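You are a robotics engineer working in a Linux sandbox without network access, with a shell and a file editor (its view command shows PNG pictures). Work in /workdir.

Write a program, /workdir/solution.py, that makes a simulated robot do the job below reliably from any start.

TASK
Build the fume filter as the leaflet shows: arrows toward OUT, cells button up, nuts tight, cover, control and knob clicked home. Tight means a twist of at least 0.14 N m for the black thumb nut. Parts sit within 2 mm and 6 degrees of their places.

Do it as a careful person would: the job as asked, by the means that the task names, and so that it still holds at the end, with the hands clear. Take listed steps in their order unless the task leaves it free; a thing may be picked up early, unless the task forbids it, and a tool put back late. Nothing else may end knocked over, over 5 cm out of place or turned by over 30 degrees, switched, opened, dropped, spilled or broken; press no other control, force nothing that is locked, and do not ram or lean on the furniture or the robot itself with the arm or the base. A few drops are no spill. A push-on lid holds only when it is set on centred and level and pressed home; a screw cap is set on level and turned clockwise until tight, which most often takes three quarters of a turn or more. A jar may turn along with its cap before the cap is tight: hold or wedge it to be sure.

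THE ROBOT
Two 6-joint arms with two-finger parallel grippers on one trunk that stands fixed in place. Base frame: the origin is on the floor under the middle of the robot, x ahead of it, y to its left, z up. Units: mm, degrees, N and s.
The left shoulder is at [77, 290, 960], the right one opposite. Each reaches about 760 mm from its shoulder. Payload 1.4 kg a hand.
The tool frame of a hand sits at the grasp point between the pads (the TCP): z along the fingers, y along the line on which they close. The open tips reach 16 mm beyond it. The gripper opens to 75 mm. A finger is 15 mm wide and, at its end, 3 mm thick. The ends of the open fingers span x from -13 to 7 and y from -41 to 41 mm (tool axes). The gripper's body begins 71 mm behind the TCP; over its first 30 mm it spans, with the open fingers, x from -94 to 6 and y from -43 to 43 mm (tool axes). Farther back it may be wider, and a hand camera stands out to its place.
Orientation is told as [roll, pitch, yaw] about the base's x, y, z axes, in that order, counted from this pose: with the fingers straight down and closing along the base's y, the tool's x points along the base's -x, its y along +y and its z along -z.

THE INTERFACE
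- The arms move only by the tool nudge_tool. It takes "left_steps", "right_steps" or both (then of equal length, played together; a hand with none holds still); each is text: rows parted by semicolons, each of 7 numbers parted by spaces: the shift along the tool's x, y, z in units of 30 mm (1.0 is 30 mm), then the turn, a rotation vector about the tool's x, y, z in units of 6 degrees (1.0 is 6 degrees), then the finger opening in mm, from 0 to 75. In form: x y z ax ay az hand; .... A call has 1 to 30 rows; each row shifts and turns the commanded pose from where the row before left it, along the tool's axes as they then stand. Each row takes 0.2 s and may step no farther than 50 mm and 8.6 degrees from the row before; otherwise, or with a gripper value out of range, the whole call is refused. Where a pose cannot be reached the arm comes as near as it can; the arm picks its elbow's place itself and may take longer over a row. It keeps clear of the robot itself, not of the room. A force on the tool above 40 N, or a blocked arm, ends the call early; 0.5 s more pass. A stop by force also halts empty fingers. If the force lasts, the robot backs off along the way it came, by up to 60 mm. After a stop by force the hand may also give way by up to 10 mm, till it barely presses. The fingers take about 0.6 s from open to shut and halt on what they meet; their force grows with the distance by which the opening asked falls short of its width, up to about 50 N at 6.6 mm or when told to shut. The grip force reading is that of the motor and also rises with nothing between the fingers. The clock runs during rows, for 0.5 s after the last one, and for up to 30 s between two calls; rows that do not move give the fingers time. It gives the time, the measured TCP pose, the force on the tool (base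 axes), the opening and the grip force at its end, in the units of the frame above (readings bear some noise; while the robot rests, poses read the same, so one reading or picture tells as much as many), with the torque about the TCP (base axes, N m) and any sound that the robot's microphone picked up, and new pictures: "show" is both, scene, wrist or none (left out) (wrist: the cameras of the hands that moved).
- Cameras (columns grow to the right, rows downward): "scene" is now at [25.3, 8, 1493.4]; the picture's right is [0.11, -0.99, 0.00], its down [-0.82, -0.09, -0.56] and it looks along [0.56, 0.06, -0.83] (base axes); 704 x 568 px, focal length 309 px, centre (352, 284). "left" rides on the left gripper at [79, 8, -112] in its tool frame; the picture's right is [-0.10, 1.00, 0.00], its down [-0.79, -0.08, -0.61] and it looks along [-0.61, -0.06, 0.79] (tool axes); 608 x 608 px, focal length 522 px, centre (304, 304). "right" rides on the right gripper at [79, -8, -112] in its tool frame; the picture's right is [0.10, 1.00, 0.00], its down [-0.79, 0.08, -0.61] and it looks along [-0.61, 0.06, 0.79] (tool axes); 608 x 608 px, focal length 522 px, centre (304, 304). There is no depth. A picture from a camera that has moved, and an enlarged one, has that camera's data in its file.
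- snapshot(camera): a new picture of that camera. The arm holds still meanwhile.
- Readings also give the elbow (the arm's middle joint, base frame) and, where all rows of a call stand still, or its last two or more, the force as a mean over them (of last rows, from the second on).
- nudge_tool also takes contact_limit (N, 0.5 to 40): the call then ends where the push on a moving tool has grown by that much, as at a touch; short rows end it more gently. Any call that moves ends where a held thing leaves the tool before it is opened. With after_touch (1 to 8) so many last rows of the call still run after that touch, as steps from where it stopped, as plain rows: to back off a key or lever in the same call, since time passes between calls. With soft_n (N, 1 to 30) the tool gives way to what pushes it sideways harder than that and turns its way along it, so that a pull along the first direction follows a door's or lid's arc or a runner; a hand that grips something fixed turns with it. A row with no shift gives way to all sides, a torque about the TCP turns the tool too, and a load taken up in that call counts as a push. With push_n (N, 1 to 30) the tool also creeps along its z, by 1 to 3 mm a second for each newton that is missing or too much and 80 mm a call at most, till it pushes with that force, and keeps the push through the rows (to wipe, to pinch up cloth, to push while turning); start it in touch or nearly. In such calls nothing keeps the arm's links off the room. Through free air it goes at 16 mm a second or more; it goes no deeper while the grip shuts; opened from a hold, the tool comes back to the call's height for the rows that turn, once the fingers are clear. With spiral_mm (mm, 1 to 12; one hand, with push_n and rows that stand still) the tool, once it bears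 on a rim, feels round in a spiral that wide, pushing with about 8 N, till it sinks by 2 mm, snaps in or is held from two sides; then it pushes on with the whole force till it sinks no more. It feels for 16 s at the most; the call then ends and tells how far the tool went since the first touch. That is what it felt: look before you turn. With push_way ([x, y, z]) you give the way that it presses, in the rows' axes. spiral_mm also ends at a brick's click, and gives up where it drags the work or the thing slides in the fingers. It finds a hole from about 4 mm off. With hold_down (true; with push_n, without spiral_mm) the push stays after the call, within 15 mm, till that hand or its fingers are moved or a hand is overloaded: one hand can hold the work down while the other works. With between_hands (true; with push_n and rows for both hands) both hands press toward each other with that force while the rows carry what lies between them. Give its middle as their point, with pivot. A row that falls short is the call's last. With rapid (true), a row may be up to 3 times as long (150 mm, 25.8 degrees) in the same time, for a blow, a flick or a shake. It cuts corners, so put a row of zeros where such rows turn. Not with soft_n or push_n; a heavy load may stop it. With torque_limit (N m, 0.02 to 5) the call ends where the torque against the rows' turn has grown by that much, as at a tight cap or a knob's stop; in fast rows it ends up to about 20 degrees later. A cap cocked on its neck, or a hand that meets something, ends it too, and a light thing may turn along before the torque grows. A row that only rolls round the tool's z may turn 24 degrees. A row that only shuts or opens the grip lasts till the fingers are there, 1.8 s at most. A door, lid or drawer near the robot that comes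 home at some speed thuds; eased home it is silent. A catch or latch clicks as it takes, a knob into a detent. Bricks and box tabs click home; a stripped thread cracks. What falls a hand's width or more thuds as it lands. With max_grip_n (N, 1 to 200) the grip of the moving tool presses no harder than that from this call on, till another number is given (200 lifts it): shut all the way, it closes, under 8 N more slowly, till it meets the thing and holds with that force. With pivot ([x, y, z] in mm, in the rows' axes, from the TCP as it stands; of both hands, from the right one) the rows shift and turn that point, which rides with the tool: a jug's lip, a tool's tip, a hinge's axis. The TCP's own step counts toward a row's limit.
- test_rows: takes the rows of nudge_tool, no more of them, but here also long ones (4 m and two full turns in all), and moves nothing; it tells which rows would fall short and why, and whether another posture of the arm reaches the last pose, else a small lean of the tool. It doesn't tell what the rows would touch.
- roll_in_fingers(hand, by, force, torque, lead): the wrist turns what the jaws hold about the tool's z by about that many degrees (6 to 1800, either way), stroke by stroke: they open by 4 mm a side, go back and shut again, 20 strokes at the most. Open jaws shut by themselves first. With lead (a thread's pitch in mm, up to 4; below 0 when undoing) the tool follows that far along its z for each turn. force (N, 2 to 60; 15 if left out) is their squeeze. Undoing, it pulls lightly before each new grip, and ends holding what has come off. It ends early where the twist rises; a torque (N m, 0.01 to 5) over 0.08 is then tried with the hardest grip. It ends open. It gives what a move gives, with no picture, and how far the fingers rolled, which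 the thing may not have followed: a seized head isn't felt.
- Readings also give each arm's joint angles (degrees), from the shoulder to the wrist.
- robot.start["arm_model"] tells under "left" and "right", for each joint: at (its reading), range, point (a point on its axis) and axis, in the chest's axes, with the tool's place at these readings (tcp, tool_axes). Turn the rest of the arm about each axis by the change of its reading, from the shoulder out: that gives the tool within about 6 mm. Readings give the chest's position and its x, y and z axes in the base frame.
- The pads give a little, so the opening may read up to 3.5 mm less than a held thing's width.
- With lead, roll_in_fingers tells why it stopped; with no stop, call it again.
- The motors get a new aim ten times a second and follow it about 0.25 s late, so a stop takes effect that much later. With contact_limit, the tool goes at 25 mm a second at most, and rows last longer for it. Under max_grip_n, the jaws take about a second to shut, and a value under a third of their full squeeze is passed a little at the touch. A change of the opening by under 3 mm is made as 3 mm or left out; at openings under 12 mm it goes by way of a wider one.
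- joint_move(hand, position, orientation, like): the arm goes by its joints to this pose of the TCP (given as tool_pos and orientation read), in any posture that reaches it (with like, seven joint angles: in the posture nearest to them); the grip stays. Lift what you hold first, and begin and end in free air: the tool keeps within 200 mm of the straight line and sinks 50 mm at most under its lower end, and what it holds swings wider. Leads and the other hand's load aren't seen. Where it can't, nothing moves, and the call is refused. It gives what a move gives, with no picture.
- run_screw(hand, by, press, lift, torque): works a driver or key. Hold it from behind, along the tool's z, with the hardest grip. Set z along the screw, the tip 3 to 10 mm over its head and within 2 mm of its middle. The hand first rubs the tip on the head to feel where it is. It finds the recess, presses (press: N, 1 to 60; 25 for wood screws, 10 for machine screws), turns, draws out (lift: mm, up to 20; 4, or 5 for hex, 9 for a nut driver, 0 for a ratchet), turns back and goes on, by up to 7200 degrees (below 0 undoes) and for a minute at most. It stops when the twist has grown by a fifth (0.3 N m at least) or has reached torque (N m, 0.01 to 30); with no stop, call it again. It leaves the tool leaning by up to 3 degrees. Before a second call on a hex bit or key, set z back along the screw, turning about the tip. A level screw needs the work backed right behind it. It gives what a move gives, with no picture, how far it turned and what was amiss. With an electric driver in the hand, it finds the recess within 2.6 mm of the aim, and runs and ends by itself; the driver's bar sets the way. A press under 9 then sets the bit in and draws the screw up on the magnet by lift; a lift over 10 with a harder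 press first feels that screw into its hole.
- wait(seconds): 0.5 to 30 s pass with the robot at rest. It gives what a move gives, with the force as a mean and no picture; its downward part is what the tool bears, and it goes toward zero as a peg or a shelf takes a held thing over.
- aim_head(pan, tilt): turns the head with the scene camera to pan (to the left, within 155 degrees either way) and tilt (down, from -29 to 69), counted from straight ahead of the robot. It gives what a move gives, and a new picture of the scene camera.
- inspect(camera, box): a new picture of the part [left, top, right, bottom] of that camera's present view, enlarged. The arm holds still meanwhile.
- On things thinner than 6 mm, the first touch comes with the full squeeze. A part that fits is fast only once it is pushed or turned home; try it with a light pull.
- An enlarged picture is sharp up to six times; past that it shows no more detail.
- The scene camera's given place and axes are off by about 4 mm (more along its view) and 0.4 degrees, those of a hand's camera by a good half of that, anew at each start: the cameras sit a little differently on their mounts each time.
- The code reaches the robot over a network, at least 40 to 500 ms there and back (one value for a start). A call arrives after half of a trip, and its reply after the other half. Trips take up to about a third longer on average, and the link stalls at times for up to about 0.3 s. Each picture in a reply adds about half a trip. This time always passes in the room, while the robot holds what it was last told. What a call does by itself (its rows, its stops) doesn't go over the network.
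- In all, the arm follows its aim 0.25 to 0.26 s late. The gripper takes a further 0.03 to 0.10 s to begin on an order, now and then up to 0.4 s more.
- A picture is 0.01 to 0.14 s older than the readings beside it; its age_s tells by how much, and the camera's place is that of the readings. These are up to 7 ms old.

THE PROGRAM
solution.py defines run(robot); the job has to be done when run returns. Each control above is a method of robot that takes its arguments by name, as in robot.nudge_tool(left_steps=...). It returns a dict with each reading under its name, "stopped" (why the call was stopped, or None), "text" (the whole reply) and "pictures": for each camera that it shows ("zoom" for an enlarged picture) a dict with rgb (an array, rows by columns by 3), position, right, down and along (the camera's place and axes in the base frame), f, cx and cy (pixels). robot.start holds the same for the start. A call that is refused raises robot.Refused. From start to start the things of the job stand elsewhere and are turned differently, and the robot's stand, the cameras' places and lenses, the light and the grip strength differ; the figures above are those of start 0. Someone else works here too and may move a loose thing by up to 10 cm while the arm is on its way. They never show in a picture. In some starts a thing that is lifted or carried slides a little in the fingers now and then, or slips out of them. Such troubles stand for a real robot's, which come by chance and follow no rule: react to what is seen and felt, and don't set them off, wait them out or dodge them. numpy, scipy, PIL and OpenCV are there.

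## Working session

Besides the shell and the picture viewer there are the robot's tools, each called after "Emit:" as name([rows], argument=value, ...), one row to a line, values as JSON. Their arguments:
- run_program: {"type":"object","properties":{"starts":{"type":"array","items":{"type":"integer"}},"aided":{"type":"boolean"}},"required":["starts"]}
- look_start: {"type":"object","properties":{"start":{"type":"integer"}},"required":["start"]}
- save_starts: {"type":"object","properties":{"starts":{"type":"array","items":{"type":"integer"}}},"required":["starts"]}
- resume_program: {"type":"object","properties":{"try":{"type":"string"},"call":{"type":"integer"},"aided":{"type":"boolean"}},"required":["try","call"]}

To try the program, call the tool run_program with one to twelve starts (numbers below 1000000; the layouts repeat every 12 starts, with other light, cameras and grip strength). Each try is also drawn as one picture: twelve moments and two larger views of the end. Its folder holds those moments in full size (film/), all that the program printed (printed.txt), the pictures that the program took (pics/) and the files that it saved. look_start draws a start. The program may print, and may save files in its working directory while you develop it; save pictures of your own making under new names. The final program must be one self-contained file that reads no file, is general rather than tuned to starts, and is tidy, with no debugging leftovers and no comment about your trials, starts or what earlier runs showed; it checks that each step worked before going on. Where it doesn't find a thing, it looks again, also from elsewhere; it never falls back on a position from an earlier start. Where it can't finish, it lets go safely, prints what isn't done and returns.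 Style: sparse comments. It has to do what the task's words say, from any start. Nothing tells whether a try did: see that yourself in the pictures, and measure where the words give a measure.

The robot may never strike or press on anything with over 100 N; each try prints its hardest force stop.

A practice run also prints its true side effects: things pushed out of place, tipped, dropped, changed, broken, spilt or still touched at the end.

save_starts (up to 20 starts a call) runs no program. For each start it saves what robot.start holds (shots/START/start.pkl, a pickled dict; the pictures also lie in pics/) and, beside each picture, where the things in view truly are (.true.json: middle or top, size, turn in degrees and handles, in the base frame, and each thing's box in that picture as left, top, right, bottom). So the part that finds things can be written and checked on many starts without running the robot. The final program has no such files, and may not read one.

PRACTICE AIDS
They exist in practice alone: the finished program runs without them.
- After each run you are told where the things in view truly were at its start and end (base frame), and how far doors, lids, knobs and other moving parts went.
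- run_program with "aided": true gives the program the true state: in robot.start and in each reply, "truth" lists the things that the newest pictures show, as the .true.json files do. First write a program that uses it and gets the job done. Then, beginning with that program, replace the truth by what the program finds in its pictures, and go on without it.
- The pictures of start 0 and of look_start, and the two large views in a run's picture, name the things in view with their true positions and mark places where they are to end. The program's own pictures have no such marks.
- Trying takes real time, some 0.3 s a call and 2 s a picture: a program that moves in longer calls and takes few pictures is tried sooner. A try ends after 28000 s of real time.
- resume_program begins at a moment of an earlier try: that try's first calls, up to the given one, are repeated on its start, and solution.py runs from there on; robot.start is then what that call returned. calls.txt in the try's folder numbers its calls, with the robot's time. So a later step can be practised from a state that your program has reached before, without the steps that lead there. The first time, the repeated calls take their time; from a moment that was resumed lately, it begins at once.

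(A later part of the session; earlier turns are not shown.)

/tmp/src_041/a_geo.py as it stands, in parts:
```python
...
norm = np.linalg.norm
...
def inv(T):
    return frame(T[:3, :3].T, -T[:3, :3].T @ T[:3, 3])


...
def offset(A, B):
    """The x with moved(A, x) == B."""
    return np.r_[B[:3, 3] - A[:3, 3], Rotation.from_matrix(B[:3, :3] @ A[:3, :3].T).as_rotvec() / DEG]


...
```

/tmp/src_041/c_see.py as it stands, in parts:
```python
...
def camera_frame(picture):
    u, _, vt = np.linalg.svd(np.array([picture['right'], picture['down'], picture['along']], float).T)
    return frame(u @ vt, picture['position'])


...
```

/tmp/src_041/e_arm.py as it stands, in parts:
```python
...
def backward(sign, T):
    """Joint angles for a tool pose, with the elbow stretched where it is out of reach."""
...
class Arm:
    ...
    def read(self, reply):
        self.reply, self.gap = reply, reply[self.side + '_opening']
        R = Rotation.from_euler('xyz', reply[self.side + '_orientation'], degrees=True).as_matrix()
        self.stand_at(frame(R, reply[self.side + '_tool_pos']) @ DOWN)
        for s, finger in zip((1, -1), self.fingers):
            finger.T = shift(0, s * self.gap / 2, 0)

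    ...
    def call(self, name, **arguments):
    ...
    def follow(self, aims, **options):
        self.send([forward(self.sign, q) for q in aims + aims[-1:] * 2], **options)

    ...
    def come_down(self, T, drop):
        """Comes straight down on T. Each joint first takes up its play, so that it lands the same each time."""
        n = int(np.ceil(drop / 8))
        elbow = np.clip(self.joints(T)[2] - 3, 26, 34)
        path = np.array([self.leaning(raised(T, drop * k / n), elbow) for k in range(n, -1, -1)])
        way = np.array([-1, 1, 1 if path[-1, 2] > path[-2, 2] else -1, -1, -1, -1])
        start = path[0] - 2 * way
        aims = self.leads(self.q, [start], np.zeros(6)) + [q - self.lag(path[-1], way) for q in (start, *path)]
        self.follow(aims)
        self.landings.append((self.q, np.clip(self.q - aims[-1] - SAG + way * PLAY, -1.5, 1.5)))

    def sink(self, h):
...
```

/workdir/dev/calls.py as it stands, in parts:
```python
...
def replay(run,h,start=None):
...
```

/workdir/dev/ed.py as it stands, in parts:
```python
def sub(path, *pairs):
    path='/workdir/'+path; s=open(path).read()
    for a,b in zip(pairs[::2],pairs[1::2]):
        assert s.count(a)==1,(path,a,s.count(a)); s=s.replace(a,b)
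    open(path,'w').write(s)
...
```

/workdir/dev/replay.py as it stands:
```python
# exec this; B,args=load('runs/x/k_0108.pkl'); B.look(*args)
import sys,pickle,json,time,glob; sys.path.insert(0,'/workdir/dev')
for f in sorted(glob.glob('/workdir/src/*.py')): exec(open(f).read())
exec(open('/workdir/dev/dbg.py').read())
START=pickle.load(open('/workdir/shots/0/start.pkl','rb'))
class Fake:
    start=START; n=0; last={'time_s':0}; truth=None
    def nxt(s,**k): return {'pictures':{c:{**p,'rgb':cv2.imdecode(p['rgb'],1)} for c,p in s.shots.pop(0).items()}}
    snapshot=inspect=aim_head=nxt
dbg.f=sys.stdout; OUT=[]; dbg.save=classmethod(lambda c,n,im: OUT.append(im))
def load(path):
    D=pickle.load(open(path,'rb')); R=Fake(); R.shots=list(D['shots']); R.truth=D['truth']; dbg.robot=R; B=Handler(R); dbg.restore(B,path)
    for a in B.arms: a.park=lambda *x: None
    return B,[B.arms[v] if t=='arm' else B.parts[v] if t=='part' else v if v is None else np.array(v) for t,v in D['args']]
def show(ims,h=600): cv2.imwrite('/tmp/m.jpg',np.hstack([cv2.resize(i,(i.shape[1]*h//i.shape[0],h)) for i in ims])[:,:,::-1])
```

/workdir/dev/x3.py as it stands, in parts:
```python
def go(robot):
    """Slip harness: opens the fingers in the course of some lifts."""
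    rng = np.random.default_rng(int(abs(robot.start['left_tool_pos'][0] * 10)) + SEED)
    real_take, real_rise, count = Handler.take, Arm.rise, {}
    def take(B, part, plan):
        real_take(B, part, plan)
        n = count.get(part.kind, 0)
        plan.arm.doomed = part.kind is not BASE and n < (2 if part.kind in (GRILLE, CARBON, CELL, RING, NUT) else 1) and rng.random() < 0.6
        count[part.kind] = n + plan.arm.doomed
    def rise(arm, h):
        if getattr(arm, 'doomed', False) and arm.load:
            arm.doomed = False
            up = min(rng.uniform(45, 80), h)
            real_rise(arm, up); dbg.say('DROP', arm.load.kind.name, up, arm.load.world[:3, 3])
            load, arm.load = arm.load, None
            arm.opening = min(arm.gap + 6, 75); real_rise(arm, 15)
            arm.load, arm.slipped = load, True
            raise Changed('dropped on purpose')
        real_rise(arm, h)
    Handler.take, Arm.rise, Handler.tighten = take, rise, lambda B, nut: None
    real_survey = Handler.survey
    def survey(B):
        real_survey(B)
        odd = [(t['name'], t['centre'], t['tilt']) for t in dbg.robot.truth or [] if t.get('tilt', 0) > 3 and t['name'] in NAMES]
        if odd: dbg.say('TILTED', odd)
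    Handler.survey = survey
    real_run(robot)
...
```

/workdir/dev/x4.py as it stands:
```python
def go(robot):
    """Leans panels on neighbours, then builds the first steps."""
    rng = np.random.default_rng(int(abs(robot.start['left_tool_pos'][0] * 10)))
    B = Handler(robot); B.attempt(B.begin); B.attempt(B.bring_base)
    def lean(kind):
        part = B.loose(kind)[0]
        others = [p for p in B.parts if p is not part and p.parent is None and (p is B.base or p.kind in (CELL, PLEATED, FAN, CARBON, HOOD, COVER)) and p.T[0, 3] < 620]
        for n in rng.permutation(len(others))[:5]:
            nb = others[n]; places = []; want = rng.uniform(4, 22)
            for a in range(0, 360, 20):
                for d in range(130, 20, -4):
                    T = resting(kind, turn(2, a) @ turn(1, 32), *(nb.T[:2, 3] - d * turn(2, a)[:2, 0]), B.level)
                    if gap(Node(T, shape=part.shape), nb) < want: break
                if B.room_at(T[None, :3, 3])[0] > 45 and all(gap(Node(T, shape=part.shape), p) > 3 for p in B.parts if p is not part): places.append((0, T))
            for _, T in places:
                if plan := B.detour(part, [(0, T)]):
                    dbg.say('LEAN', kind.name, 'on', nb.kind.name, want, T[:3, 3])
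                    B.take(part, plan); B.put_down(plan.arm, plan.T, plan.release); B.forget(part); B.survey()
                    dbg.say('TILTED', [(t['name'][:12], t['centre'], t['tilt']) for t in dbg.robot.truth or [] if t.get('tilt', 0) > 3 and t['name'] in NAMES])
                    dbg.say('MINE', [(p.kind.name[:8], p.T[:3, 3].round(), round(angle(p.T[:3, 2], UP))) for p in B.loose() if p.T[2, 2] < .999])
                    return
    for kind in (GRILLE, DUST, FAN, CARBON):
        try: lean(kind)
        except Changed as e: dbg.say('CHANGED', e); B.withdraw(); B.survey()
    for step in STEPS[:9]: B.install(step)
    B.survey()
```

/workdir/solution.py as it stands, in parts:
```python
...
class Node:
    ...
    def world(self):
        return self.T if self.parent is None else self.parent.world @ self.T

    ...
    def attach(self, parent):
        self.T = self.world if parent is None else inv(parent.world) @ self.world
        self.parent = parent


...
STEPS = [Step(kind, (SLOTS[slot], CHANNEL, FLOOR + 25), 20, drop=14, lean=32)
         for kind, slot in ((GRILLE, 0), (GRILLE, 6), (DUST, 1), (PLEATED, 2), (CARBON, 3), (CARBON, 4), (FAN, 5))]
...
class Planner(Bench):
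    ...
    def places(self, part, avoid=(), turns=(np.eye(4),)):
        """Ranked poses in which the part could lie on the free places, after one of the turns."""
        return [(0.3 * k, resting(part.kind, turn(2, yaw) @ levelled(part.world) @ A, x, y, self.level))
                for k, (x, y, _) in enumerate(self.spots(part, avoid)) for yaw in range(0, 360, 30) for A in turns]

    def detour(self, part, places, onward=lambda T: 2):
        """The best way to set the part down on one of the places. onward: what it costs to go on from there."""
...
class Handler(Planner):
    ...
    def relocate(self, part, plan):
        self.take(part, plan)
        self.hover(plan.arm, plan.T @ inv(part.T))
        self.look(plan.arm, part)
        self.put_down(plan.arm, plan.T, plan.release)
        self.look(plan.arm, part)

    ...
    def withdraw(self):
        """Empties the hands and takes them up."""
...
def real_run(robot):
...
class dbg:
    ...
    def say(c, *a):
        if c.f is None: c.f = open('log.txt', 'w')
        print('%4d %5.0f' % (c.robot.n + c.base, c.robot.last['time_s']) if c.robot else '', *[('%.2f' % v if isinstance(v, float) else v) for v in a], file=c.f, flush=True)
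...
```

```bash
cd /workdir; cat > /tmp/t.py <<'E'
exec(open('/workdir/dev/replay.py').read())
import pickle,re
np.set_printoptions(precision=2)
for d in sorted(glob.glob('runs/04[01]_start*')):
  L=open(d+'/log.txt').read().split('\n'); rows=[]; nset=0; nland=0
  c=pickle.load(open(d+'/calls.pkl','rb'))
  for a,b in zip(L,L[1:]):
    nset+=' settle ' in a; nland+=' landed ' in a
    if ' settle ' in a and ' look ' in b:
        k=int(b.split()[0])
        try: D=pickle.load(open(f'{d}/k_{k:04d}.pkl','rb'))
        except: continue
        A=D['S']['arms'][D['args'][0][1]][0]
        p=list(D['shots'][0].values())[0]
        T=camera_frame(p)@inv(A['mount'])
        rows.append(np.r_[backward(A['sign'],T)-A['q'],norm(offset(A['reading'],T)[:2]),A['q'][2],p.get('age_s',0)])
  R=np.array(rows); print(d[-8:],len(R),nset,nland,'mean',R[:,:4].mean(0),'sd',R[:,:4].std(0),'xy',np.percentile(R[:,6],[50,90,100]),'J3big',R[R[:,6]>0.8,7].round(0)[:8])
E
python /tmp/t.py
```

```text
_start87 76 120 69 mean [-0.01 -0.03  0.07 -0.02] sd [0.05 0.08 0.14 0.11] xy [0.41 0.75 1.08] J3big [102. 101.  78.  72.  52.  93.]
_start88 69 92 65 mean [-0.04 -0.07  0.16 -0.11] sd [0.06 0.09 0.16 0.11] xy [0.55 1.2  1.42] J3big [ 91.  82.  59.  78.  66. 103.  67.  59.]
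_start92 52 92 51 mean [ 0.   -0.05  0.15 -0.11] sd [0.05 0.14 0.23 0.16] xy [0.58 0.85 1.15] J3big [ 67.  71.  70. 124.  91.  56.  76.  62.]
_start95 69 103 65 mean [ 0.01  0.08 -0.15  0.09] sd [0.05 0.13 0.19 0.18] xy [0.44 0.82 1.04] J3big [ 56.  55.  59.  57.  59.  60.  76. 103.]
start101 78 122 72 mean [-0.01  0.06 -0.07  0.02] sd [0.07 0.13 0.24 0.17] xy [0.45 1.22 1.73] J3big [ 54.  94.  93. 101. 100. 101.  70.  71.]
start102 80 118 73 mean [ 0.03 -0.06  0.06  0.02] sd [0.04 0.1  0.16 0.16] xy [0.48 1.25 1.63] J3big [ 69. 107. 108. 108. 108. 108. 107. 107.]
start103 68 88 63 mean [-0.    0.   -0.04  0.02] sd [0.05 0.13 0.23 0.14] xy [0.4  1.06 1.31] J3big [101. 101. 101.  58.  68.  69.  63.  79.]
start105 64 103 61 mean [ 0.03 -0.03  0.12 -0.09] sd [0.07 0.12 0.21 0.16] xy [0.41 0.72 1.33] J3big [ 60. 103. 103.  44.  94.]
start106 77 102 71 mean [-0.03  0.07 -0.09  0.01] sd [0.05 0.09 0.16 0.12] xy [0.48 0.75 1.23] J3big [ 59. 108. 100. 100.  99. 100.]
_start98 72 140 67 mean [-0.02  0.04 -0.05  0.  ] sd [0.04 0.08 0.13 0.11] xy [0.39 0.69 0.84] J3big [84. 63.]
```

```bash
cd /workdir; python - <<'E'
exec(open('/workdir/dev/ed.py').read())
sub('src/e_arm.py',"""        self.follow(aims)
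        self.landings.append(""","""        self.follow(aims)
        self.call('wait', seconds=0.5)  # the joints creep a little after a move
        self.landings.append(""")
sub('dev/x3.py',"lambda B, nut: None","lambda B, nut: setattr(nut, 'tight', True)")
sub('dev/x4.py',"B.install(step)","B.install()")
E
cat > dev/x5.py <<'E'
def go(robot):
    """Thief harness: takes a seated part out again and leaves the model as it was."""
    rng = np.random.default_rng(int(abs(robot.start['left_tool_pos'][0] * 10)))
    todo = [int(rng.choice([0, 2, 3])), int(rng.choice([7, 8, 11])), int(rng.choice([12, 13, 14]))]
    real_install = Handler.install
    def install(B):
        part = real_install(B)
        if (k := STEPS.index(part.step)) in todo:
            todo.remove(k)
            step, seat = part.step, part.seat
            near = [o for o in B.places(part) if norm(o[1][:2, 3] - part.world[:2, 3]) < 190] or B.places(part)
            if plan := B.detour(part, near):
                part.step = None
                try: B.relocate(part, plan)
                except Changed as e:
                    dbg.say('DROP theft failed', e); B.withdraw(); B.stale = True
                    return part
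                dbg.say('DROP stolen', k, part.kind.name, part.world[:3, 3])
                part.attach(B.base)
                part.step, part.seat, part.T, part.vouched = step, seat, seat, False
        return part
    Handler.install = install
    real_run(robot)
E
python dev/build.py dev/x5.py; python -c "
import ast; ast.parse(open('solution.py').read())"; python -m pyflakes solution.py 2>/dev/null | head
```

```text
(no output)
```

Emit:
run_program(starts=[110,111,115,116,117], aided=true)

```text
start 110: the program ran to its end; ended at 2481 s after 1591 calls; force stops 0; side effects: none; picture: runs/042_start110/film.png
truly, at the start (base frame, mm): filter base middle [559.0, 47.0, 780.0], turned -99.0 degrees; filter grille middle [500.0, 342.0, 765.0], turned -66.0 degrees; dust filter middle [570.0, 190.0, 765.0], turned -121.0 degrees; pleated filter middle [601.0, 322.0, 765.0], turned -121.0 degrees; carbon cartridge middle [391.0, 270.0, 765.0], turned -58.0 degrees; carbon cartridge middle [669.0, 209.0, 765.0], turned -75.0 degrees; filter fan middle [560.0, 258.0, 765.0], turned -56.0 degrees; filter grille middle [650.0, 163.0, 765.0], turned -103.0 degrees; filter hood middle [621.0, -162.0, 764.0], turned -96.0 degrees; damper ring middle [520.0, -99.0, 744.0], turned -92.0 degrees; battery cell middle [386.0, 54.0, 758.0], turned -75.0 degrees; damper ring middle [517.0, -172.0, 744.0], turned -114.0 degrees; battery cell middle [401.0, 99.0, 758.0], turned -72.0 degrees; black thumb nut middle [643.0, -320.0, 747.0], turned -113.0 degrees; black thumb nut middle [553.0, -314.0, 747.0], turned -124.0 degrees; cell cover middle [444.0, -223.0, 752.0], turned -106.0 degrees
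truly, at the end (base frame, mm): filter base middle [422.0, -61.0, 780.0], turned -134.0 degrees; filter grille middle [388.0, -111.0, 771.0], turned -134.0 degrees; filter hood middle [429.0, -69.0, 790.0], turned -134.0 degrees; damper ring middle [459.0, -98.0, 805.0], turned -81.0 degrees; damper ring middle [399.0, -40.0, 805.0], turned -34.0 degrees; battery cell middle [427.0, 145.0, 758.0], turned -67.0 degrees; black thumb nut middle [399.0, -39.0, 815.0], turned -85.0 degrees; black thumb nut middle [459.0, -97.0, 815.0], turned -71.0 degrees; cell cover middle [417.0, 2.0, 773.0], turned -134.0 degrees; speed control middle [358.0, -61.0, 761.0], turned 46.0 degrees; speed knob middle [358.0, -61.0, 774.0], turned 9.0 degrees; scrap tray middle [605.0, 600.0, 754.0], turned -90.0 degrees
Stopped: the cell has come out from under the later parts
Not done: cell

start 111: the program ran to its end; ended at 2730 s after 1686 calls; force stops 0; side effects: none; picture: runs/042_start111/film.png
truly, at the start (base frame, mm): filter base middle [559.0, 22.0, 780.0], turned -64.0 degrees; filter grille middle [530.0, 283.0, 765.0], turned -53.0 degrees; dust filter middle [396.0, 207.0, 765.0], turned -102.0 degrees; pleated filter middle [535.0, 356.0, 765.0], turned -61.0 degrees; carbon cartridge middle [422.0, 258.0, 765.0], turned -95.0 degrees; carbon cartridge middle [679.0, 191.0, 765.0], turned -82.0 degrees; filter fan middle [601.0, 259.0, 765.0], turned -109.0 degrees; filter grille middle [677.0, 147.0, 765.0], turned -93.0 degrees; filter hood middle [720.0, -197.0, 764.0], turned -88.0 degrees; damper ring middle [392.0, -28.0, 744.0], turned -102.0 degrees; battery cell middle [395.0, 90.0, 758.0], turned -117.0 degrees; damper ring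 middle [516.0, -122.0, 744.0], turned -72.0 degrees; battery cell middle [518.0, 213.0, 758.0], turned -92.0 degrees; black thumb nut middle [463.0, -362.0, 747.0], turned -62.0 degrees; cell cover middle [395.0, -299.0, 752.0], turned -47.0 degrees; speed control middle [386.0, -143.0, 755.0], turned -104.0 degrees
truly, at the end (base frame, mm): filter base middle [432.0, -60.0, 780.0], turned -135.0 degrees; filter grille middle [396.0, -109.0, 771.0], turned -135.0 degrees; filter hood middle [439.0, -68.0, 790.0], turned -136.0 degrees; damper ring middle [469.0, -97.0, 805.0], turned -118.0 degrees; damper ring middle [410.0, -37.0, 805.0], turned -54.0 degrees; battery cell middle [429.0, 147.0, 758.0], turned -113.0 degrees; black thumb nut middle [409.0, -37.0, 815.0], turned -126.0 degrees; black thumb nut middle [468.0, -97.0, 815.0], turned 17.0 degrees; cell cover middle [428.0, 3.0, 773.0], turned 45.0 degrees; speed control middle [368.0, -58.0, 761.0], turned 45.0 degrees; speed knob middle [368.0, -58.0, 774.0], turned -42.0 degrees; scrap tray middle [605.0, 600.0, 754.0], turned -90.0 degrees
Stopped: the cell has come out from under the later parts
Not done: cell

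start 115: the program ran to its end; ended at 2544 s after 1650 calls; force stops 0; side effects: none; picture: runs/042_start115/film.png
truly, at the start (base frame, mm): filter base middle [619.0, 21.0, 780.0], turned -99.0 degrees; filter grille middle [438.0, 332.0, 765.0], turned -86.0 degrees; pleated filter middle [553.0, 247.0, 765.0], turned -95.0 degrees; carbon cartridge middle [383.0, 289.0, 765.0], turned -55.0 degrees; carbon cartridge middle [616.0, 205.0, 765.0], turned -104.0 degrees; filter grille middle [610.0, 157.0, 765.0], turned -65.0 degrees; filter hood middle [668.0, -189.0, 764.0], turned -97.0 degrees; damper ring middle [501.0, -102.0, 744.0], turned -99.0 degrees; battery cell middle [493.0, 40.0, 758.0], turned -66.0 degrees; damper ring middle [416.0, -154.0, 744.0], turned -119.0 degrees; battery cell middle [517.0, 200.0, 758.0], turned -75.0 degrees; black thumb nut middle [624.0, -322.0, 747.0], turned -116.0 degrees; black thumb nut middle [434.0, -310.0, 747.0], turned -122.0 degrees; cell cover middle [469.0, -253.0, 752.0], turned -89.0 degrees; speed control middle [395.0, -199.0, 755.0], turned -87.0 degrees; speed knob middle [440.0, -66.0, 747.0], turned -88.0 degrees
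truly, at the end (base frame, mm): filter base middle [415.0, -53.0, 780.0], turned -135.0 degrees; filter grille middle [380.0, -102.0, 771.0], turned -135.0 degrees; filter hood middle [422.0, -61.0, 790.0], turned -136.0 degrees; battery cell middle [397.0, 88.0, 758.0], turned 49.0 degrees; damper ring middle [452.0, -91.0, 805.0], turned -79.0 degrees; black thumb nut middle [392.0, -31.0, 815.0], turned -75.0 degrees; black thumb nut middle [451.0, -90.0, 815.0], turned -48.0 degrees; cell cover middle [412.0, 10.0, 773.0], turned -135.0 degrees; speed control middle [351.0, -51.0, 761.0], turned 44.0 degrees; speed knob middle [351.0, -51.0, 774.0], turned -11.0 degrees; scrap tray middle [605.0, 600.0, 754.0], turned -90.0 degrees
Stopped: the cell has come out from under the later parts
Not done: cell

start 116: the program ran to its end; ended at 2442 s after 1465 calls; force stops 0; side effects: none; picture: runs/042_start116/film.png
truly, at the start (base frame, mm): filter base middle [502.0, 67.0, 780.0], turned -98.0 degrees; filter grille middle [362.0, 351.0, 765.0], turned -51.0 degrees; dust filter middle [332.0, 238.0, 765.0], turned -62.0 degrees; pleated filter middle [605.0, 395.0, 765.0], turned -79.0 degrees; carbon cartridge middle [505.0, 213.0, 765.0], turned -87.0 degrees; carbon cartridge middle [533.0, 293.0, 765.0], turned -78.0 degrees; filter fan middle [614.0, 251.0, 765.0], turned -101.0 degrees; filter grille middle [572.0, 209.0, 765.0], turned -77.0 degrees; filter hood middle [606.0, -205.0, 764.0], turned -94.0 degrees; damper ring middle [526.0, -82.0, 744.0], turned -90.0 degrees; battery cell middle [317.0, 124.0, 758.0], turned -82.0 degrees; damper ring middle [433.0, -47.0, 744.0], turned -118.0 degrees; battery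 cell middle [405.0, 212.0, 758.0], turned -67.0 degrees; black thumb nut middle [514.0, -193.0, 747.0], turned -96.0 degrees; black thumb nut middle [473.0, -312.0, 747.0], turned -67.0 degrees; cell cover middle [340.0, -194.0, 752.0], turned -84.0 degrees
truly, at the end (base frame, mm): filter base middle [390.0, -49.0, 780.0], turned -134.0 degrees; filter grille middle [439.0, -13.0, 771.0], turned -134.0 degrees; dust filter middle [461.0, 112.0, 746.0], turned 164.0 degrees; pleated filter middle [431.0, 121.0, 762.0], turned 166.0 degrees; filter grille middle [356.0, -98.0, 771.0], turned -134.0 degrees; filter hood middle [399.0, -56.0, 790.0], turned -134.0 degrees; damper ring middle [368.0, -27.0, 805.0], turned -108.0 degrees; damper ring middle [429.0, -86.0, 805.0], turned -107.0 degrees; battery cell middle [483.0, -130.0, 758.0], turned 7.0 degrees; black thumb nut middle [367.0, -27.0, 815.0], turned -10.0 degrees; black thumb nut middle [428.0, -85.0, 815.0], turned -47.0 degrees; cell cover middle [386.0, 14.0, 773.0], turned -134.0 degrees; speed control middle [327.0, -49.0, 761.0], turned 46.0 degrees; speed knob middle [327.0, -49.0, 774.0], turned -10.0 degrees; scrap tray middle [555.0, 650.0, 754.0], turned -90.0 degrees
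Stopped: the fan has come out from under the later parts
Not done: fan, cell

start 117: the program ran to its end; ended at 3153 s after 1631 calls; force stops 0; side effects: none; picture: runs/042_start117/film.png
truly, at the start (base frame, mm): filter base middle [564.0, -13.0, 780.0], turned -79.0 degrees; filter grille middle [572.0, 229.0, 765.0], turned -93.0 degrees; dust filter middle [529.0, 110.0, 765.0], turned -122.0 degrees; pleated filter middle [559.0, 384.0, 765.0], turned -127.0 degrees; carbon cartridge middle [503.0, 275.0, 765.0], turned -57.0 degrees; carbon cartridge middle [638.0, 205.0, 765.0], turned -102.0 degrees; filter fan middle [595.0, 285.0, 765.0], turned -65.0 degrees; filter grille middle [604.0, 135.0, 765.0], turned -75.0 degrees; filter hood middle [672.0, -253.0, 764.0], turned -104.0 degrees; damper ring middle [457.0, -102.0, 744.0], turned -85.0 degrees; battery cell middle [498.0, 163.0, 758.0], turned -64.0 degrees; damper ring middle [501.0, -153.0, 744.0], turned -73.0 degrees; battery cell middle [377.0, -43.0, 758.0], turned -95.0 degrees; black thumb nut middle [575.0, -185.0, 747.0], turned -97.0 degrees; black thumb nut middle [570.0, -286.0, 747.0], turned -112.0 degrees; cell cover middle [477.0, -301.0, 752.0], turned -74.0 degrees
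truly, at the end (base frame, mm): filter base middle [441.0, -67.0, 780.0], turned -133.0 degrees; filter grille middle [489.0, -31.0, 771.0], turned -133.0 degrees; dust filter middle [453.0, 122.0, 746.0], turned 89.0 degrees; pleated filter middle [464.0, -58.0, 771.0], turned -133.0 degrees; carbon cartridge middle [448.0, -75.0, 771.0], turned -133.0 degrees; carbon cartridge middle [435.0, -89.0, 771.0], turned -133.0 degrees; filter fan middle [421.0, -104.0, 771.0], turned -133.0 degrees; filter grille middle [408.0, -118.0, 771.0], turned -133.0 degrees; filter hood middle [503.0, 157.0, 769.0], turned -135.0 degrees; damper ring middle [441.0, -366.0, 744.0], turned -85.0 degrees; damper ring middle [501.0, -201.0, 744.0], turned -73.0 degrees; black thumb nut middle [575.0, -185.0, 747.0], turned -97.0 degrees; black thumb nut middle [570.0, -286.0, 747.0], turned -112.0 degrees; cell cover middle [435.0, -5.0, 773.0], turned 47.0 degrees; speed control middle [377.0, -68.0, 761.0], turned 47.0 degrees; speed knob middle [409.0, -322.0, 747.0], turned -111.0 degrees
Stopped: no hood is to be seen
Not done: hood, damper ring, damper ring, thumb nut, thumb nut, knob
```

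```bash
cd /workdir; for d in runs/042_start*; do echo "== $d"; grep -E "DROP|STRAYED|audit|CHANGED|look around|NOT HOME|refound|Error" $d/log.txt | sed 's/array//g; s/  */ /g' | cut -c1-150 | awk 'NR<=22'; done
```

```text
== runs/042_start110
 617 946 DROP stolen 8 cell [426.5 145.4 755.9]
 826 1255 DROP stolen 12 damper ring [ 426.1 -214.7 742.9]
 851 1295 CHANGED an earlier part is not seen in its place
 874 1328 audit [('dampe', 0.12, 36.0)]
 875 1328 refound damper ring [ 427.3 -215.6 742.9] [-0. 0. 1.] 1.46 (([ 427.3, -215.8, 742.9]), ([0., 0., 1.]), 1.48)
 875 1328 STRAYED damper ring
1523 2356 audit [('hood', 0.7, 409.0), ('cell ', 0.9, 78.0), ('pleat', 0.0, 0.0), ('dust ', 0.0, 0.0), ('carbo', 0.0, 0.0), ('carbo', 0.0, 0.0), ('kno
1524 2356 refound cell [428.2 144.1 755.9] [0. 0. 1.] 1.30 (([428.2, 144.3, 755.9]), ([ 0., -0., 1.]), 1.41)
1524 2356 STRAYED cell
1524 2356 look around fan
1587 2473 audit [('hood', 0.71, 411.0), ('cell ', 0.87, 47.0), ('knob', 0.93, 42.0), ('thumb', 0.89, 58.0), ('thumb', 0.74, 58.0)]
== runs/042_start111
 252 399 DROP stolen 0 grille [471. 114. 762.4]
 339 530 audit [('grill', 0.19, 110.0)]
 340 530 refound grille [472. 116.3 762.4] [0. 0. 1.] 1.15 (([472.1, 116.4, 762.4]), ([0., 0., 1.]), 1.3)
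 340 530 STRAYED grille
 717 1127 DROP stolen 8 cell [424.8 145.5 754.4]
1008 1603 DROP stolen 13 damper ring [ 424.7 -215.4 741.4]
1276 2043 audit [('dampe', 0.23, 38.0)]
1277 2043 refound damper ring [ 425.1 -216.6 741.4] [-0. 0. 1.] 1.49 (([ 425.1, -216.4, 741.4]), ([ 0., -0., 1.]), 1.49)
1277 2043 STRAYED damper ring
1618 2595 audit [('hood', 0.7, 401.0), ('cell ', 0.91, 77.0), ('pleat', 0.0, 0.0), ('dust ', 0.0, 0.0), ('carbo', 0.0, 0.0), ('carbo', 0.0, 0.0), ('kn
1619 2595 refound cell [425.5 146.9 754.4] [0. 0. 1.] 1.32 (([425.5, 147.1, 754.4]), ([ 0., -0., 1.]), 1.4)
1619 2595 STRAYED cell
1619 2595 look around fan
1682 2718 audit [('hood', 0.72, 392.0), ('cell ', 0.9, 53.0), ('knob', 0.94, 42.0), ('thumb', 0.91, 58.0), ('thumb', 0.86, 58.0)]
== runs/042_start115
 391 591 DROP stolen 3 pleated filter [ 470.7 -183.6 768.7]
 435 654 audit [('pleat', 0.18, 100.0)]
 436 654 refound pleated filter [ 470.2 -182.9 768.7] [ 0. -0. 1.] 1.28 (([ 470.1, -182.7, 768.7]), ([ 0., -0., 1.]), 1.37)
 436 654 STRAYED pleated filter
 669 1025 DROP stolen 7 cell [408.3 87.6 760.6]
 728 1113 audit [('cell', 0.38, 55.0)]
 979 1481 DROP stolen 13 damper ring [ 440. -213.8 747.7]
1008 1519 CHANGED an earlier part is not seen in its place
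1029 1547 refound thumb nut [ 443.6 -217.1 750.2] [ 0. -0. 1.] 1.28 (([ 443.7, -216.9, 750.2]), ([0., 0., 1.]), 1.39)
1030 1547 audit [('dampe', 0.3, 36.0)]
1582 2421 audit [('hood', 0.77, 408.0), ('cell ', 0.9, 75.0), ('dust ', 0.0, 0.0), ('carbo', 0.0, 0.0), ('carbo', 0.0, 0.0), ('knob', 0.92, 42.0), ('c
1583 2421 refound cell [408.5 84.8 760.7] [0. 0. 1.] 1.30 (([408.3, 85.1, 760.7]), ([ 0., -0., 1.]), 1.4)
1583 2421 STRAYED cell
1583 2421 look around fan
1646 2535 audit [('hood', 0.71, 408.0), ('cell ', 0.9, 62.0), ('knob', 0.92, 42.0), ('thumb', 0.87, 58.0), ('thumb', 0.81, 58.0)]
== runs/042_start116
 266 431 DROP stolen 3 pleated filter [411.2 115.1 758.7]
 321 518 audit [('pleat', 0.34, 107.0), ('dust ', 0.34, 95.0)]
 469 766 DROP stolen 7 cell [ 485.1 -140.7 750.7]
 539 889 audit [('cell', 0.31, 54.0)]
 775 1273 DROP stolen 12 damper ring [ 425.7 -200.7 737.7]
 809 1327 CHANGED an earlier part is not seen in its place
 834 1364 audit [('dampe', 0.17, 38.0)]
 835 1364 refound damper ring [ 426.8 -198.7 737.7] [-0. 0. 1.] 1.49 (([ 426.8, -198.6, 737.7]), ([0., 0., 1.]), 1.49)
 835 1364 STRAYED damper ring
1451 2403 audit [('hood', 0.73, 412.0), ('cell ', 0.9, 77.0), ('pleat', 0.0, 0.0), ('dust ', 0.0, 0.0), ('carbo', 0.0, 0.0), ('carbo', 0.0, 0.0), ('kn
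1452 2403 refound dust filter [464.7 103. 739.7] [-1. -0. -0.] 0.61 (([464.9, 103. , 739.7]), ([-1., 0., -0.]), 0.72)
1453 2403 refound cell [ 485.1 -139.8 750.7] [ 0. -0. 1.] 1.28 (([ 485. , -139.7, 750.7]), ([ 0., -0., 1.]), 1.4)
1453 2403 STRAYED cell
1454 2403 refound fan [434. 110.3 756.1] [-0.8 -0. 0.6] 0.76 (([432.1, 110.2, 758.7]), ([ 0., -0., 1.]), 0.78)
1455 2403 refound fan [460.1 103.4 743.7] [-1. 0. 0.] 0.88 (([432.5, 110.2, 758.7]), ([ 0., -0., 1.]), 0.78)
1456 2403 refound fan [ 602.9 -533.3 764. ] [-0.5 -0.2 0.8] 0.50 None
1456 2403 look around fan
1459 2427 STRAYED fan
1460 2427 refound grille [466. 102.9 738.7] [-1. 0. 0.] 1.03 None
1461 2427 audit [('hood', 0.75, 411.0), ('cell ', 0.9, 50.0), ('knob', 0.8, 42.0), ('thumb', 0.87, 58.0), ('thumb', 0.89, 58.0)]
== runs/042_start117
 405 658 DROP stolen 2 dust filter [442.2 115.7 763.1]
 465 760 audit [('dust ', 0.35, 90.0)]
 914 1502 DROP theft failed the hood is not where it was
 944 1555 look around hood
1006 1702 CHANGED no hood is to be seen
1013 1709 look around hood
1075 1860 CHANGED no hood is to be seen
1082 1867 look around hood
1144 2021 CHANGED no hood is to be seen
1151 2028 look around hood
1213 2179 CHANGED no hood is to be seen
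1220 2186 look around hood
1282 2343 CHANGED no hood is to be seen
1289 2350 look around hood
1351 2504 CHANGED no hood is to be seen
1358 2512 look around hood
1420 2666 CHANGED no hood is to be seen
1427 2673 look around hood
1489 2829 CHANGED no hood is to be seen
1496 2836 look around hood
1558 2989 CHANGED no hood is to be seen
1565 2996 look around hood
```

```bash
cd /workdir; cat src/c_see.py
```

```text
# ---------------------------------------------------------------- fitting outlines to pictures

def camera_frame(picture):
    u, _, vt = np.linalg.svd(np.array([picture['right'], picture['down'], picture['along']], float).T)
    return frame(u @ vt, picture['position'])


class View:
    def __init__(self, picture, camera):
        self.rgb, self.camera, self.f = picture['rgb'], camera, picture['f']
        self.centre = np.array([picture['cx'], picture['cy']]) - 0.5
        self.size = np.array(self.rgb.shape[1::-1])
        self.tone = cv2.GaussianBlur(np.log(self.rgb.astype(np.float32) + 15), (0, 0), 1.0)
        self.gx, self.gy = (cv2.Sobel(self.tone, -1, i, 1 - i) / 8 for i in (1, 0))
        self.noise = max(float(np.median(norm(self.gx[::3, ::3], axis=2))), 0.003)

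    def project(self, P):
        d = apply(inv(self.camera.world), P)
        return self.centre + self.f * d[..., :2] / np.maximum(d[..., 2:], 1), d[..., 2]

    def on_level(self, u, z):
        C = self.camera.world
        u = np.asarray(u, float)
        ray = np.concatenate([(u - self.centre) / self.f, np.ones(u.shape[:-1] + (1,))], -1) @ C[:3, :3].T
        return C[:3, 3] + ray * (z - C[2, 3]) / np.minimum(ray[..., 2:], -0.02)

    def inside(self, u, margin=4):
        return ((u > margin) & (u < self.size - 1 - margin)).all(-1)

    def contour(self, node, others):
        """The edge samples of node that this view should show."""
        W, eye = node.world, self.camera.world[:3, 3]
        E = node.shape.edges
        look = apply(inv(W), eye) - E[:, :3]
        a, b = (look * E[:, 6:9]).sum(1) > 0, (look * E[:, 9:12]).sum(1) > 0
        E = E[(a != b) | (a & (E[:, 12] > 0))]
        u, depth = self.project(apply(W, E[:, :3]))
        E = E[self.inside(u) & (depth > 20)]
        for other in [node] + [o for o in others if o is not node]:
            if len(E):
                A = inv(other.world)
                grow = -0.2 if other is node else other.grow
                E = E[~other.shape.hides(apply(A, eye), apply(A @ W, E[:, :3]), grow)]
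        return E

    def normals(self, node, E):
        W = node.world
        P = apply(W, E[:, :3])
        u, depth = self.project(P)
        t = self.project(P + 0.01 * E[:, 3:6] @ W[:3, :3].T)[0] - u
        t /= norm(t, axis=1, keepdims=True) + 1e-12
        return P, u, np.c_[-t[:, 1], t[:, 0]], depth

    def match(self, u, n, spread):
        """For each sample the offset along n to the likeliest picture edge, and its weight."""
        reach = int(min(2.5 * spread.max() + 2, 45))
        s = np.arange(-reach, reach + 1, dtype=np.float32)
        at = (u[:, None] + n[:, None] * s[:, None]).astype(np.float32)
        gx, gy = (cv2.remap(g, at, None, cv2.INTER_LINEAR) for g in (self.gx, self.gy))
        nx, ny = (n[:, k, None, None].astype(np.float32) for k in (0, 1))
        across, along = norm(gx * nx + gy * ny, axis=2), norm(gy * nx - gx * ny, axis=2)
        a, b, c = across[:, :-2], across[:, 1:-1], across[:, 2:]
        peak = (b > a) & (b >= c)
        where = s[1:-1] + np.where(peak, (a - c) / (2 * np.minimum(a - 2 * b + c, -1e-9)), 0)
        power = np.maximum(b - 1.5 * along[:, 1:-1], 0) / (3 * self.noise)
        w = peak * power ** 2 / (1 + power ** 2) * np.minimum(power / 5, 1) ** 0.3
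        w = w * np.exp(-0.5 * (where / spread[:, None]) ** 2)
        total = (w * w).sum(1)
        return (w * w * where).sum(1) / (total + 1e-12), w.max(1)

    def support(self, node, others, slack=0.45):
        """The share of the node's expected edges that the picture shows, and their number."""
        E = self.contour(node, others)
        if not len(E):
            return 0.0, 0
        _, u, n, depth = self.normals(node, E)
        return float(self.match(u, n, np.maximum(slack * self.f / depth, 1.0))[1].mean()), len(E)

    def likeness(self, badge, W, others):
        """How well the picture agrees with the badge of a part at W; None where it is not shown."""
        P, eye = apply(W, badge.points).reshape(-1, 3), self.camera.world[:3, 3]
        u, depth = self.project(P)
        shown = self.inside(u) & (depth > 20)
        for other in others:
            A = inv(other.world)
            shown &= ~other.shape.hides(apply(A, eye), apply(A, P), other.grow)
        if shown.mean() < 0.95 or angle(W[:3, :3] @ badge.normal, eye - P.mean(0)) > 72:
            return None
        return badge.rate(cv2.remap(self.tone, u.reshape(*U.shape, 2).astype(np.float32), None, cv2.INTER_LINEAR))

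    def orient(self, part, others):
        """Of the poses with the part's outline, takes the one that its badge has spoken for most so far.
        Tells whether that matters."""
        if not part.votes:
            return False
        scores = [self.likeness(part.kind.badge, part.world @ A, others) for _, A in part.votes]
        top = max(s or 0 for s in scores)
        votes = [(0.7 * v + (0 if s is None else s - max(0.4, top - 0.15)), A) for s, (v, A) in zip(scores, part.votes)]
        _, best = max(votes, key=lambda o: o[0] + 0.02 * (part.world @ o[1])[2, 2] + 0.002 * np.trace(o[1]))
        dbg.say('  badge', part.kind.name, [s and round(float(s), 2) for s in scores]) if np.trace(best) < 3.9 else None  #D
        part.T, part.votes = part.T @ best, [(v, inv(best) @ A) for v, A in votes]
        return not any(np.allclose(best, twin) for twin in part.kind.twins)

    def best_shift(self, u, n, reach):
        """The shift in pixels that lays the samples on the most edges of their direction."""
        k = max(1, int(reach / 12))
        J = np.dstack([(self.gx ** 2).sum(2), (self.gx * self.gy).sum(2), (self.gy ** 2).sum(2)])
        power = J[..., 0] + J[..., 2]
        J = np.dstack([J[..., 0] - J[..., 2], 2 * J[..., 1]]) / (power + (5 * self.noise) ** 2)[..., None]
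        J = cv2.GaussianBlur(J, (0, 0), max(k * 0.8, 1.0))
        g = np.arange(-(reach // k) * k, reach + 1, k)
        X = np.clip(u[:, 0, None, None] + g + 0.5, 0, self.size[0] - 1).astype(int)
        Y = np.clip(u[:, 1, None, None] + g[:, None] + 0.5, 0, self.size[1] - 1).astype(int)
        way = np.c_[n[:, 0] ** 2 - n[:, 1] ** 2, 2 * n[:, 0] * n[:, 1]]
        score = (np.maximum(np.einsum('nyxc,nc->nyx', J[Y, X], way), 0) ** 1.5).mean(0)
        score *= 1 - 0.15 * (g ** 2 + g[:, None] ** 2) / reach ** 2
        y, x = np.unravel_index(score.argmax(), score.shape)
        return np.array([g[x], g[y]], float), float(score.max())


def fit(views, seen, free, others, spreads, prior=None):
    """Moves the free nodes (node: six sigmas or a covariance) till the edges of the seen ones lie on the
    pictures. Spreads are the search widths of the rounds, in mm. Returns each free node's covariance."""
    nodes = list(free)
    prior = {n: n.T for n in nodes} | (prior or {})
    stiff = block_diag(*(np.linalg.inv(c if np.ndim(c) == 2 else np.diag(np.square(c))) for c in free.values()))
    for k, spread in enumerate(spreads):
        if k % 3 == 0:
            samples = [(v, s, v.contour(s, others)) for v in views for s in seen]
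        H = stiff.copy()
        g = stiff @ np.concatenate([offset(n.T, prior[n]) for n in nodes])
        for v, s, E in samples:
            if len(E) < 3:
                continue
            P, u, n, depth = v.normals(s, E)
            scale = v.f / depth
            r, w = v.match(u, n, np.maximum(spread * scale, 0.8))
            w = w / (0.4 ** 2 + (0.15 * scale) ** 2 + (0.6 * spread * scale) ** 2)
            G = scale[:, None] * np.c_[n, -(n * (u - v.centre)).sum(1) / v.f] @ v.camera.world[:3, :3].T
            J = np.zeros((len(E), len(g)))
            for sign, chain in ((1, s.chain()), (-1, v.camera.chain())):
                for node in set(chain) & set(nodes):
                    A = node.parent.world[:3, :3] if node.parent else np.eye(3)
                    i = 6 * nodes.index(node)
                    J[:, i:i + 6] += sign * np.c_[G @ A, DEG * np.cross(P - node.world[:3, 3], G) @ A]
            H += J.T @ (J * w[:, None])
            g += J.T @ (w * r)
        for node, x in zip(nodes, np.linalg.solve(H, g).reshape(-1, 6)):
            node.T = moved(node.T, x)
    C = np.linalg.inv(H)
    return {n: C[6 * i:6 * i + 6, 6 * i:6 * i + 6] for i, n in enumerate(nodes)}
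```

```bash
cd /workdir; grep -E "fetch|aside|stage|drag|CHANGED" runs/041_start103/log.txt | sed 's/  */ /g' | cut -c1-90 | grep -E "damper|drag|CHANGED"; cat > /tmp/t.py <<'E'
import pickle, numpy as np
# distance of the hands to the thing around the time it jumped
for run,name,k0,k1 in (('041_start101','speed knob',1340,1353),('040_start95','speed knob',16,25),('041_start106','damper ring',98,108),('039_start75','damper ring',78,87),('036_start2','filter hood',480,490),('041_start103','damper ring',724,739)):
    c=pickle.load(open(f'runs/{run}/calls.pkl','rb')); print(run)
    last=None; P=None; out=[]
    for i in range(k0-10,k1):
        n,a,r=c[i]
        if n=='snapshot' and r.get('truth'):
            cur=[tuple(t['centre']) for t in r['truth'] if t['name']==name]
            if cur and cur!=last and i>=k0-10: out.append(f'{i}:{np.array(cur).astype(int).tolist()}'); last=cur
        for s in('left','right'):
            if (s+'_steps' in a) and i>=k0: out.append(f"{i}{s[0]}{np.round(r[s+'_tool_pos']).astype(int).tolist()}o{r[s+'_opening']:.0f}")
    print('  ',' '.join(out).replace(', ',','))
E
python /tmp/t.py
```

```text
 16 17 aside damper ring [ 407.3 -156.9 738.1] [ 470. -365. 738.1] right
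 46 79 aside damper ring [ 493.3 -105.6 738.1] [ 515. -185. 738.1] right
 141 233 drag left 3.32 [425. -62. 734.1]
 648 1107 fetch damper ring [ 515.1 -184.7 738. ] right 2.17 18.05 9.99
 685 1162 fetch damper ring [ 469.1 -363.7 738.1] right 2.71 18.05 0.00
041_start101
   1341r[411,-39,858]o38 1344r[250,-342,959]o38 1346l[402,136,854]o38 1349l[412,122,856]o38 1350l[413,124,776]o38 1352l[411,124,858]o38
040_start95
   13:[[392,-111,747]] 17r[394,-108,852]o38 20r[391,-107,855]o38 22r[393,-106,772]o38 24r[390,-106,855]o38
041_start106
   98r[496,-356,852]o48 100r[499,-356,855]o48 101:[[446,-69,744],[456,-298,744]] 103r[443,-58,854]o35 105r[447,-64,770]o35 106:[[402,11,744],[456,-298,744]] 107r[445,-64,854]o35
039_start75
   75:[[431,-214,744],[516,-122,744]] 80r[513,-124,857]o35 81r[518,-123,770]o35 82r[516,-124,855]o35 84r[514,-123,771]o35 85:[[431,-214,744],[483,-73,744]] 86r[512,-123,856]o35
036_start2
   475:[[621,-162,764]] 482l[405,-86,814]o19 483l[405,-86,813]o24 484l[405,-86,813]o24 485l[405,-88,868]o26 487l[394,-74,863]o26
041_start103
   714:[[484,-96,805],[421,-41,805]] 725r[478,-90,859]o21 727r[482,-91,844]o21 730r[481,-92,834]o21 731r[481,-91,832]o21 732r[481,-92,834]o21 733r[481,-91,834]o28 734r[481,-91,834]o28 735r[478,-93,858]o28 737r[481,-88,857]o28 738:[[483,-96,805],[384,-3,744]]
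```

```bash
cd /workdir; sed -n 1,60p src/d_find.py; for d in runs/042_start*; do echo $d $(grep -c ' settle ' $d/log.txt) $(grep -c ' landed ' $d/log.txt) $(grep -c 'MARK lined' $d/log.txt); done; for d in runs/041_start*; do echo $d $(grep -c ' settle ' $d/log.txt) $(grep -c ' landed ' $d/log.txt) $(grep -c 'MARK lined' $d/log.txt); done
```

```text
# ---------------------------------------------------------------- finding parts

# log(red / green), log(blue / green) and the range of log brightness, all against the table's
PAINTS = {'grey': (0.17, -0.22, -0.5, 0.9), 'slate': (0.10, -0.08, -2.0, -0.1), 'black': (0.16, -0.15, -2.5, -0.15),
          'navy': (0.01, 0.14, -1.5, -0.1), 'blue': (-0.28, 0.35, -1.8, 0.3), 'green': (-0.50, -0.72, -1.8, 0.4),
          'teal': (-0.87, -0.19, -1.8, 0.5), 'red': (1.25, -0.23, -1.8, 0.5), 'orange': (0.87, -1.0, -1.8, 0.6),
          'yellow': (0.38, -1.55, -1.5, 0.8), 'purple': (0.45, 0.42, -1.5, 0.6)}


def silhouette(view, shape, T, mask, corner=(0, 0)):
    for s in shape.solids:
        u, depth = view.project(apply(T, s.corners))
        if (depth > 5).sum() > 2:
            hull = cv2.convexHull(np.clip((u[depth > 5] - corner) * 8, -1e5, 1e5).round().astype(np.int32))
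            cv2.fillConvexPoly(mask, hull, 1, shift=3)
    return mask


def covered(view, nodes):
    mask = np.zeros(view.rgb.shape[:2], np.uint8)
    for node in nodes:
        silhouette(view, node.shape, node.world, mask)
    return mask


def swell(mask, by):
    return cv2.dilate(mask.astype(np.uint8), cv2.getStructuringElement(cv2.MORPH_ELLIPSE, (2 * by + 1,) * 2))


def rests(kind, toppled):
    """The ways in which a kind can lie on the table, as turns from upright."""
    ways = [np.eye(4)]
    if toppled and kind is not BASE:
        ways.append(turn(1, 90))
        if kind in (COVER, CONTROL):
            ways.append(turn(0, 90))
        if kind in PANELS:
            ways += [turn(1, a) for a in (25, 48, 70)]
        if kind is HOOD:
            ways = [np.eye(4), turn(0, 166), turn(0, 46), turn(1, 90)]
    return ways


class Finder:
    """Tells the table from the parts in one view, and looks for parts of a kind."""

    def __init__(self, view, level, arms):
        self.view, self.level, self.arms = view, level, arms
        tone = np.log(cv2.GaussianBlur(view.rgb.astype(np.float32), (0, 0), 1.0) + 8)
        hue = np.dstack([tone[..., 0] - tone[..., 1], tone[..., 2] - tone[..., 1], tone.mean(2)])
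        self.blind = swell(covered(view, arms), 6) > 0
        ground = view.on_level(np.dstack(np.indices(self.blind.shape)[::-1]), level)
        near = (abs(ground[..., 0] - 530) < 200) & (abs(ground[..., 1]) < 420) & ~self.blind
        sample = hue[near] if near.sum() > 2000 else hue.reshape(-1, 3)
        self.hue = hue - np.median(sample, axis=0)
        self.table = np.exp(-(norm(self.hue[..., :2], axis=2) / 0.085) ** 4) * (self.hue[..., 2] > -1.3)
        self.table[self.blind] = 0
        self.bare = self.table * np.clip((self.hue[..., 2] + 0.7) / 0.4, 0.25, 1)

    def paint(self, name):
runs/042_start110 111 70 18
runs/042_start111 105 73 19
runs/042_start115 111 74 18
runs/042_start116 105 62 19
runs/042_start117 101 52 12
runs/041_start101 122 72 17
runs/041_start102 118 73 18
runs/041_start103 88 63 17
runs/041_start105 103 61 17
runs/041_start106 102 71 18
runs/041_start98 140 67 17
```

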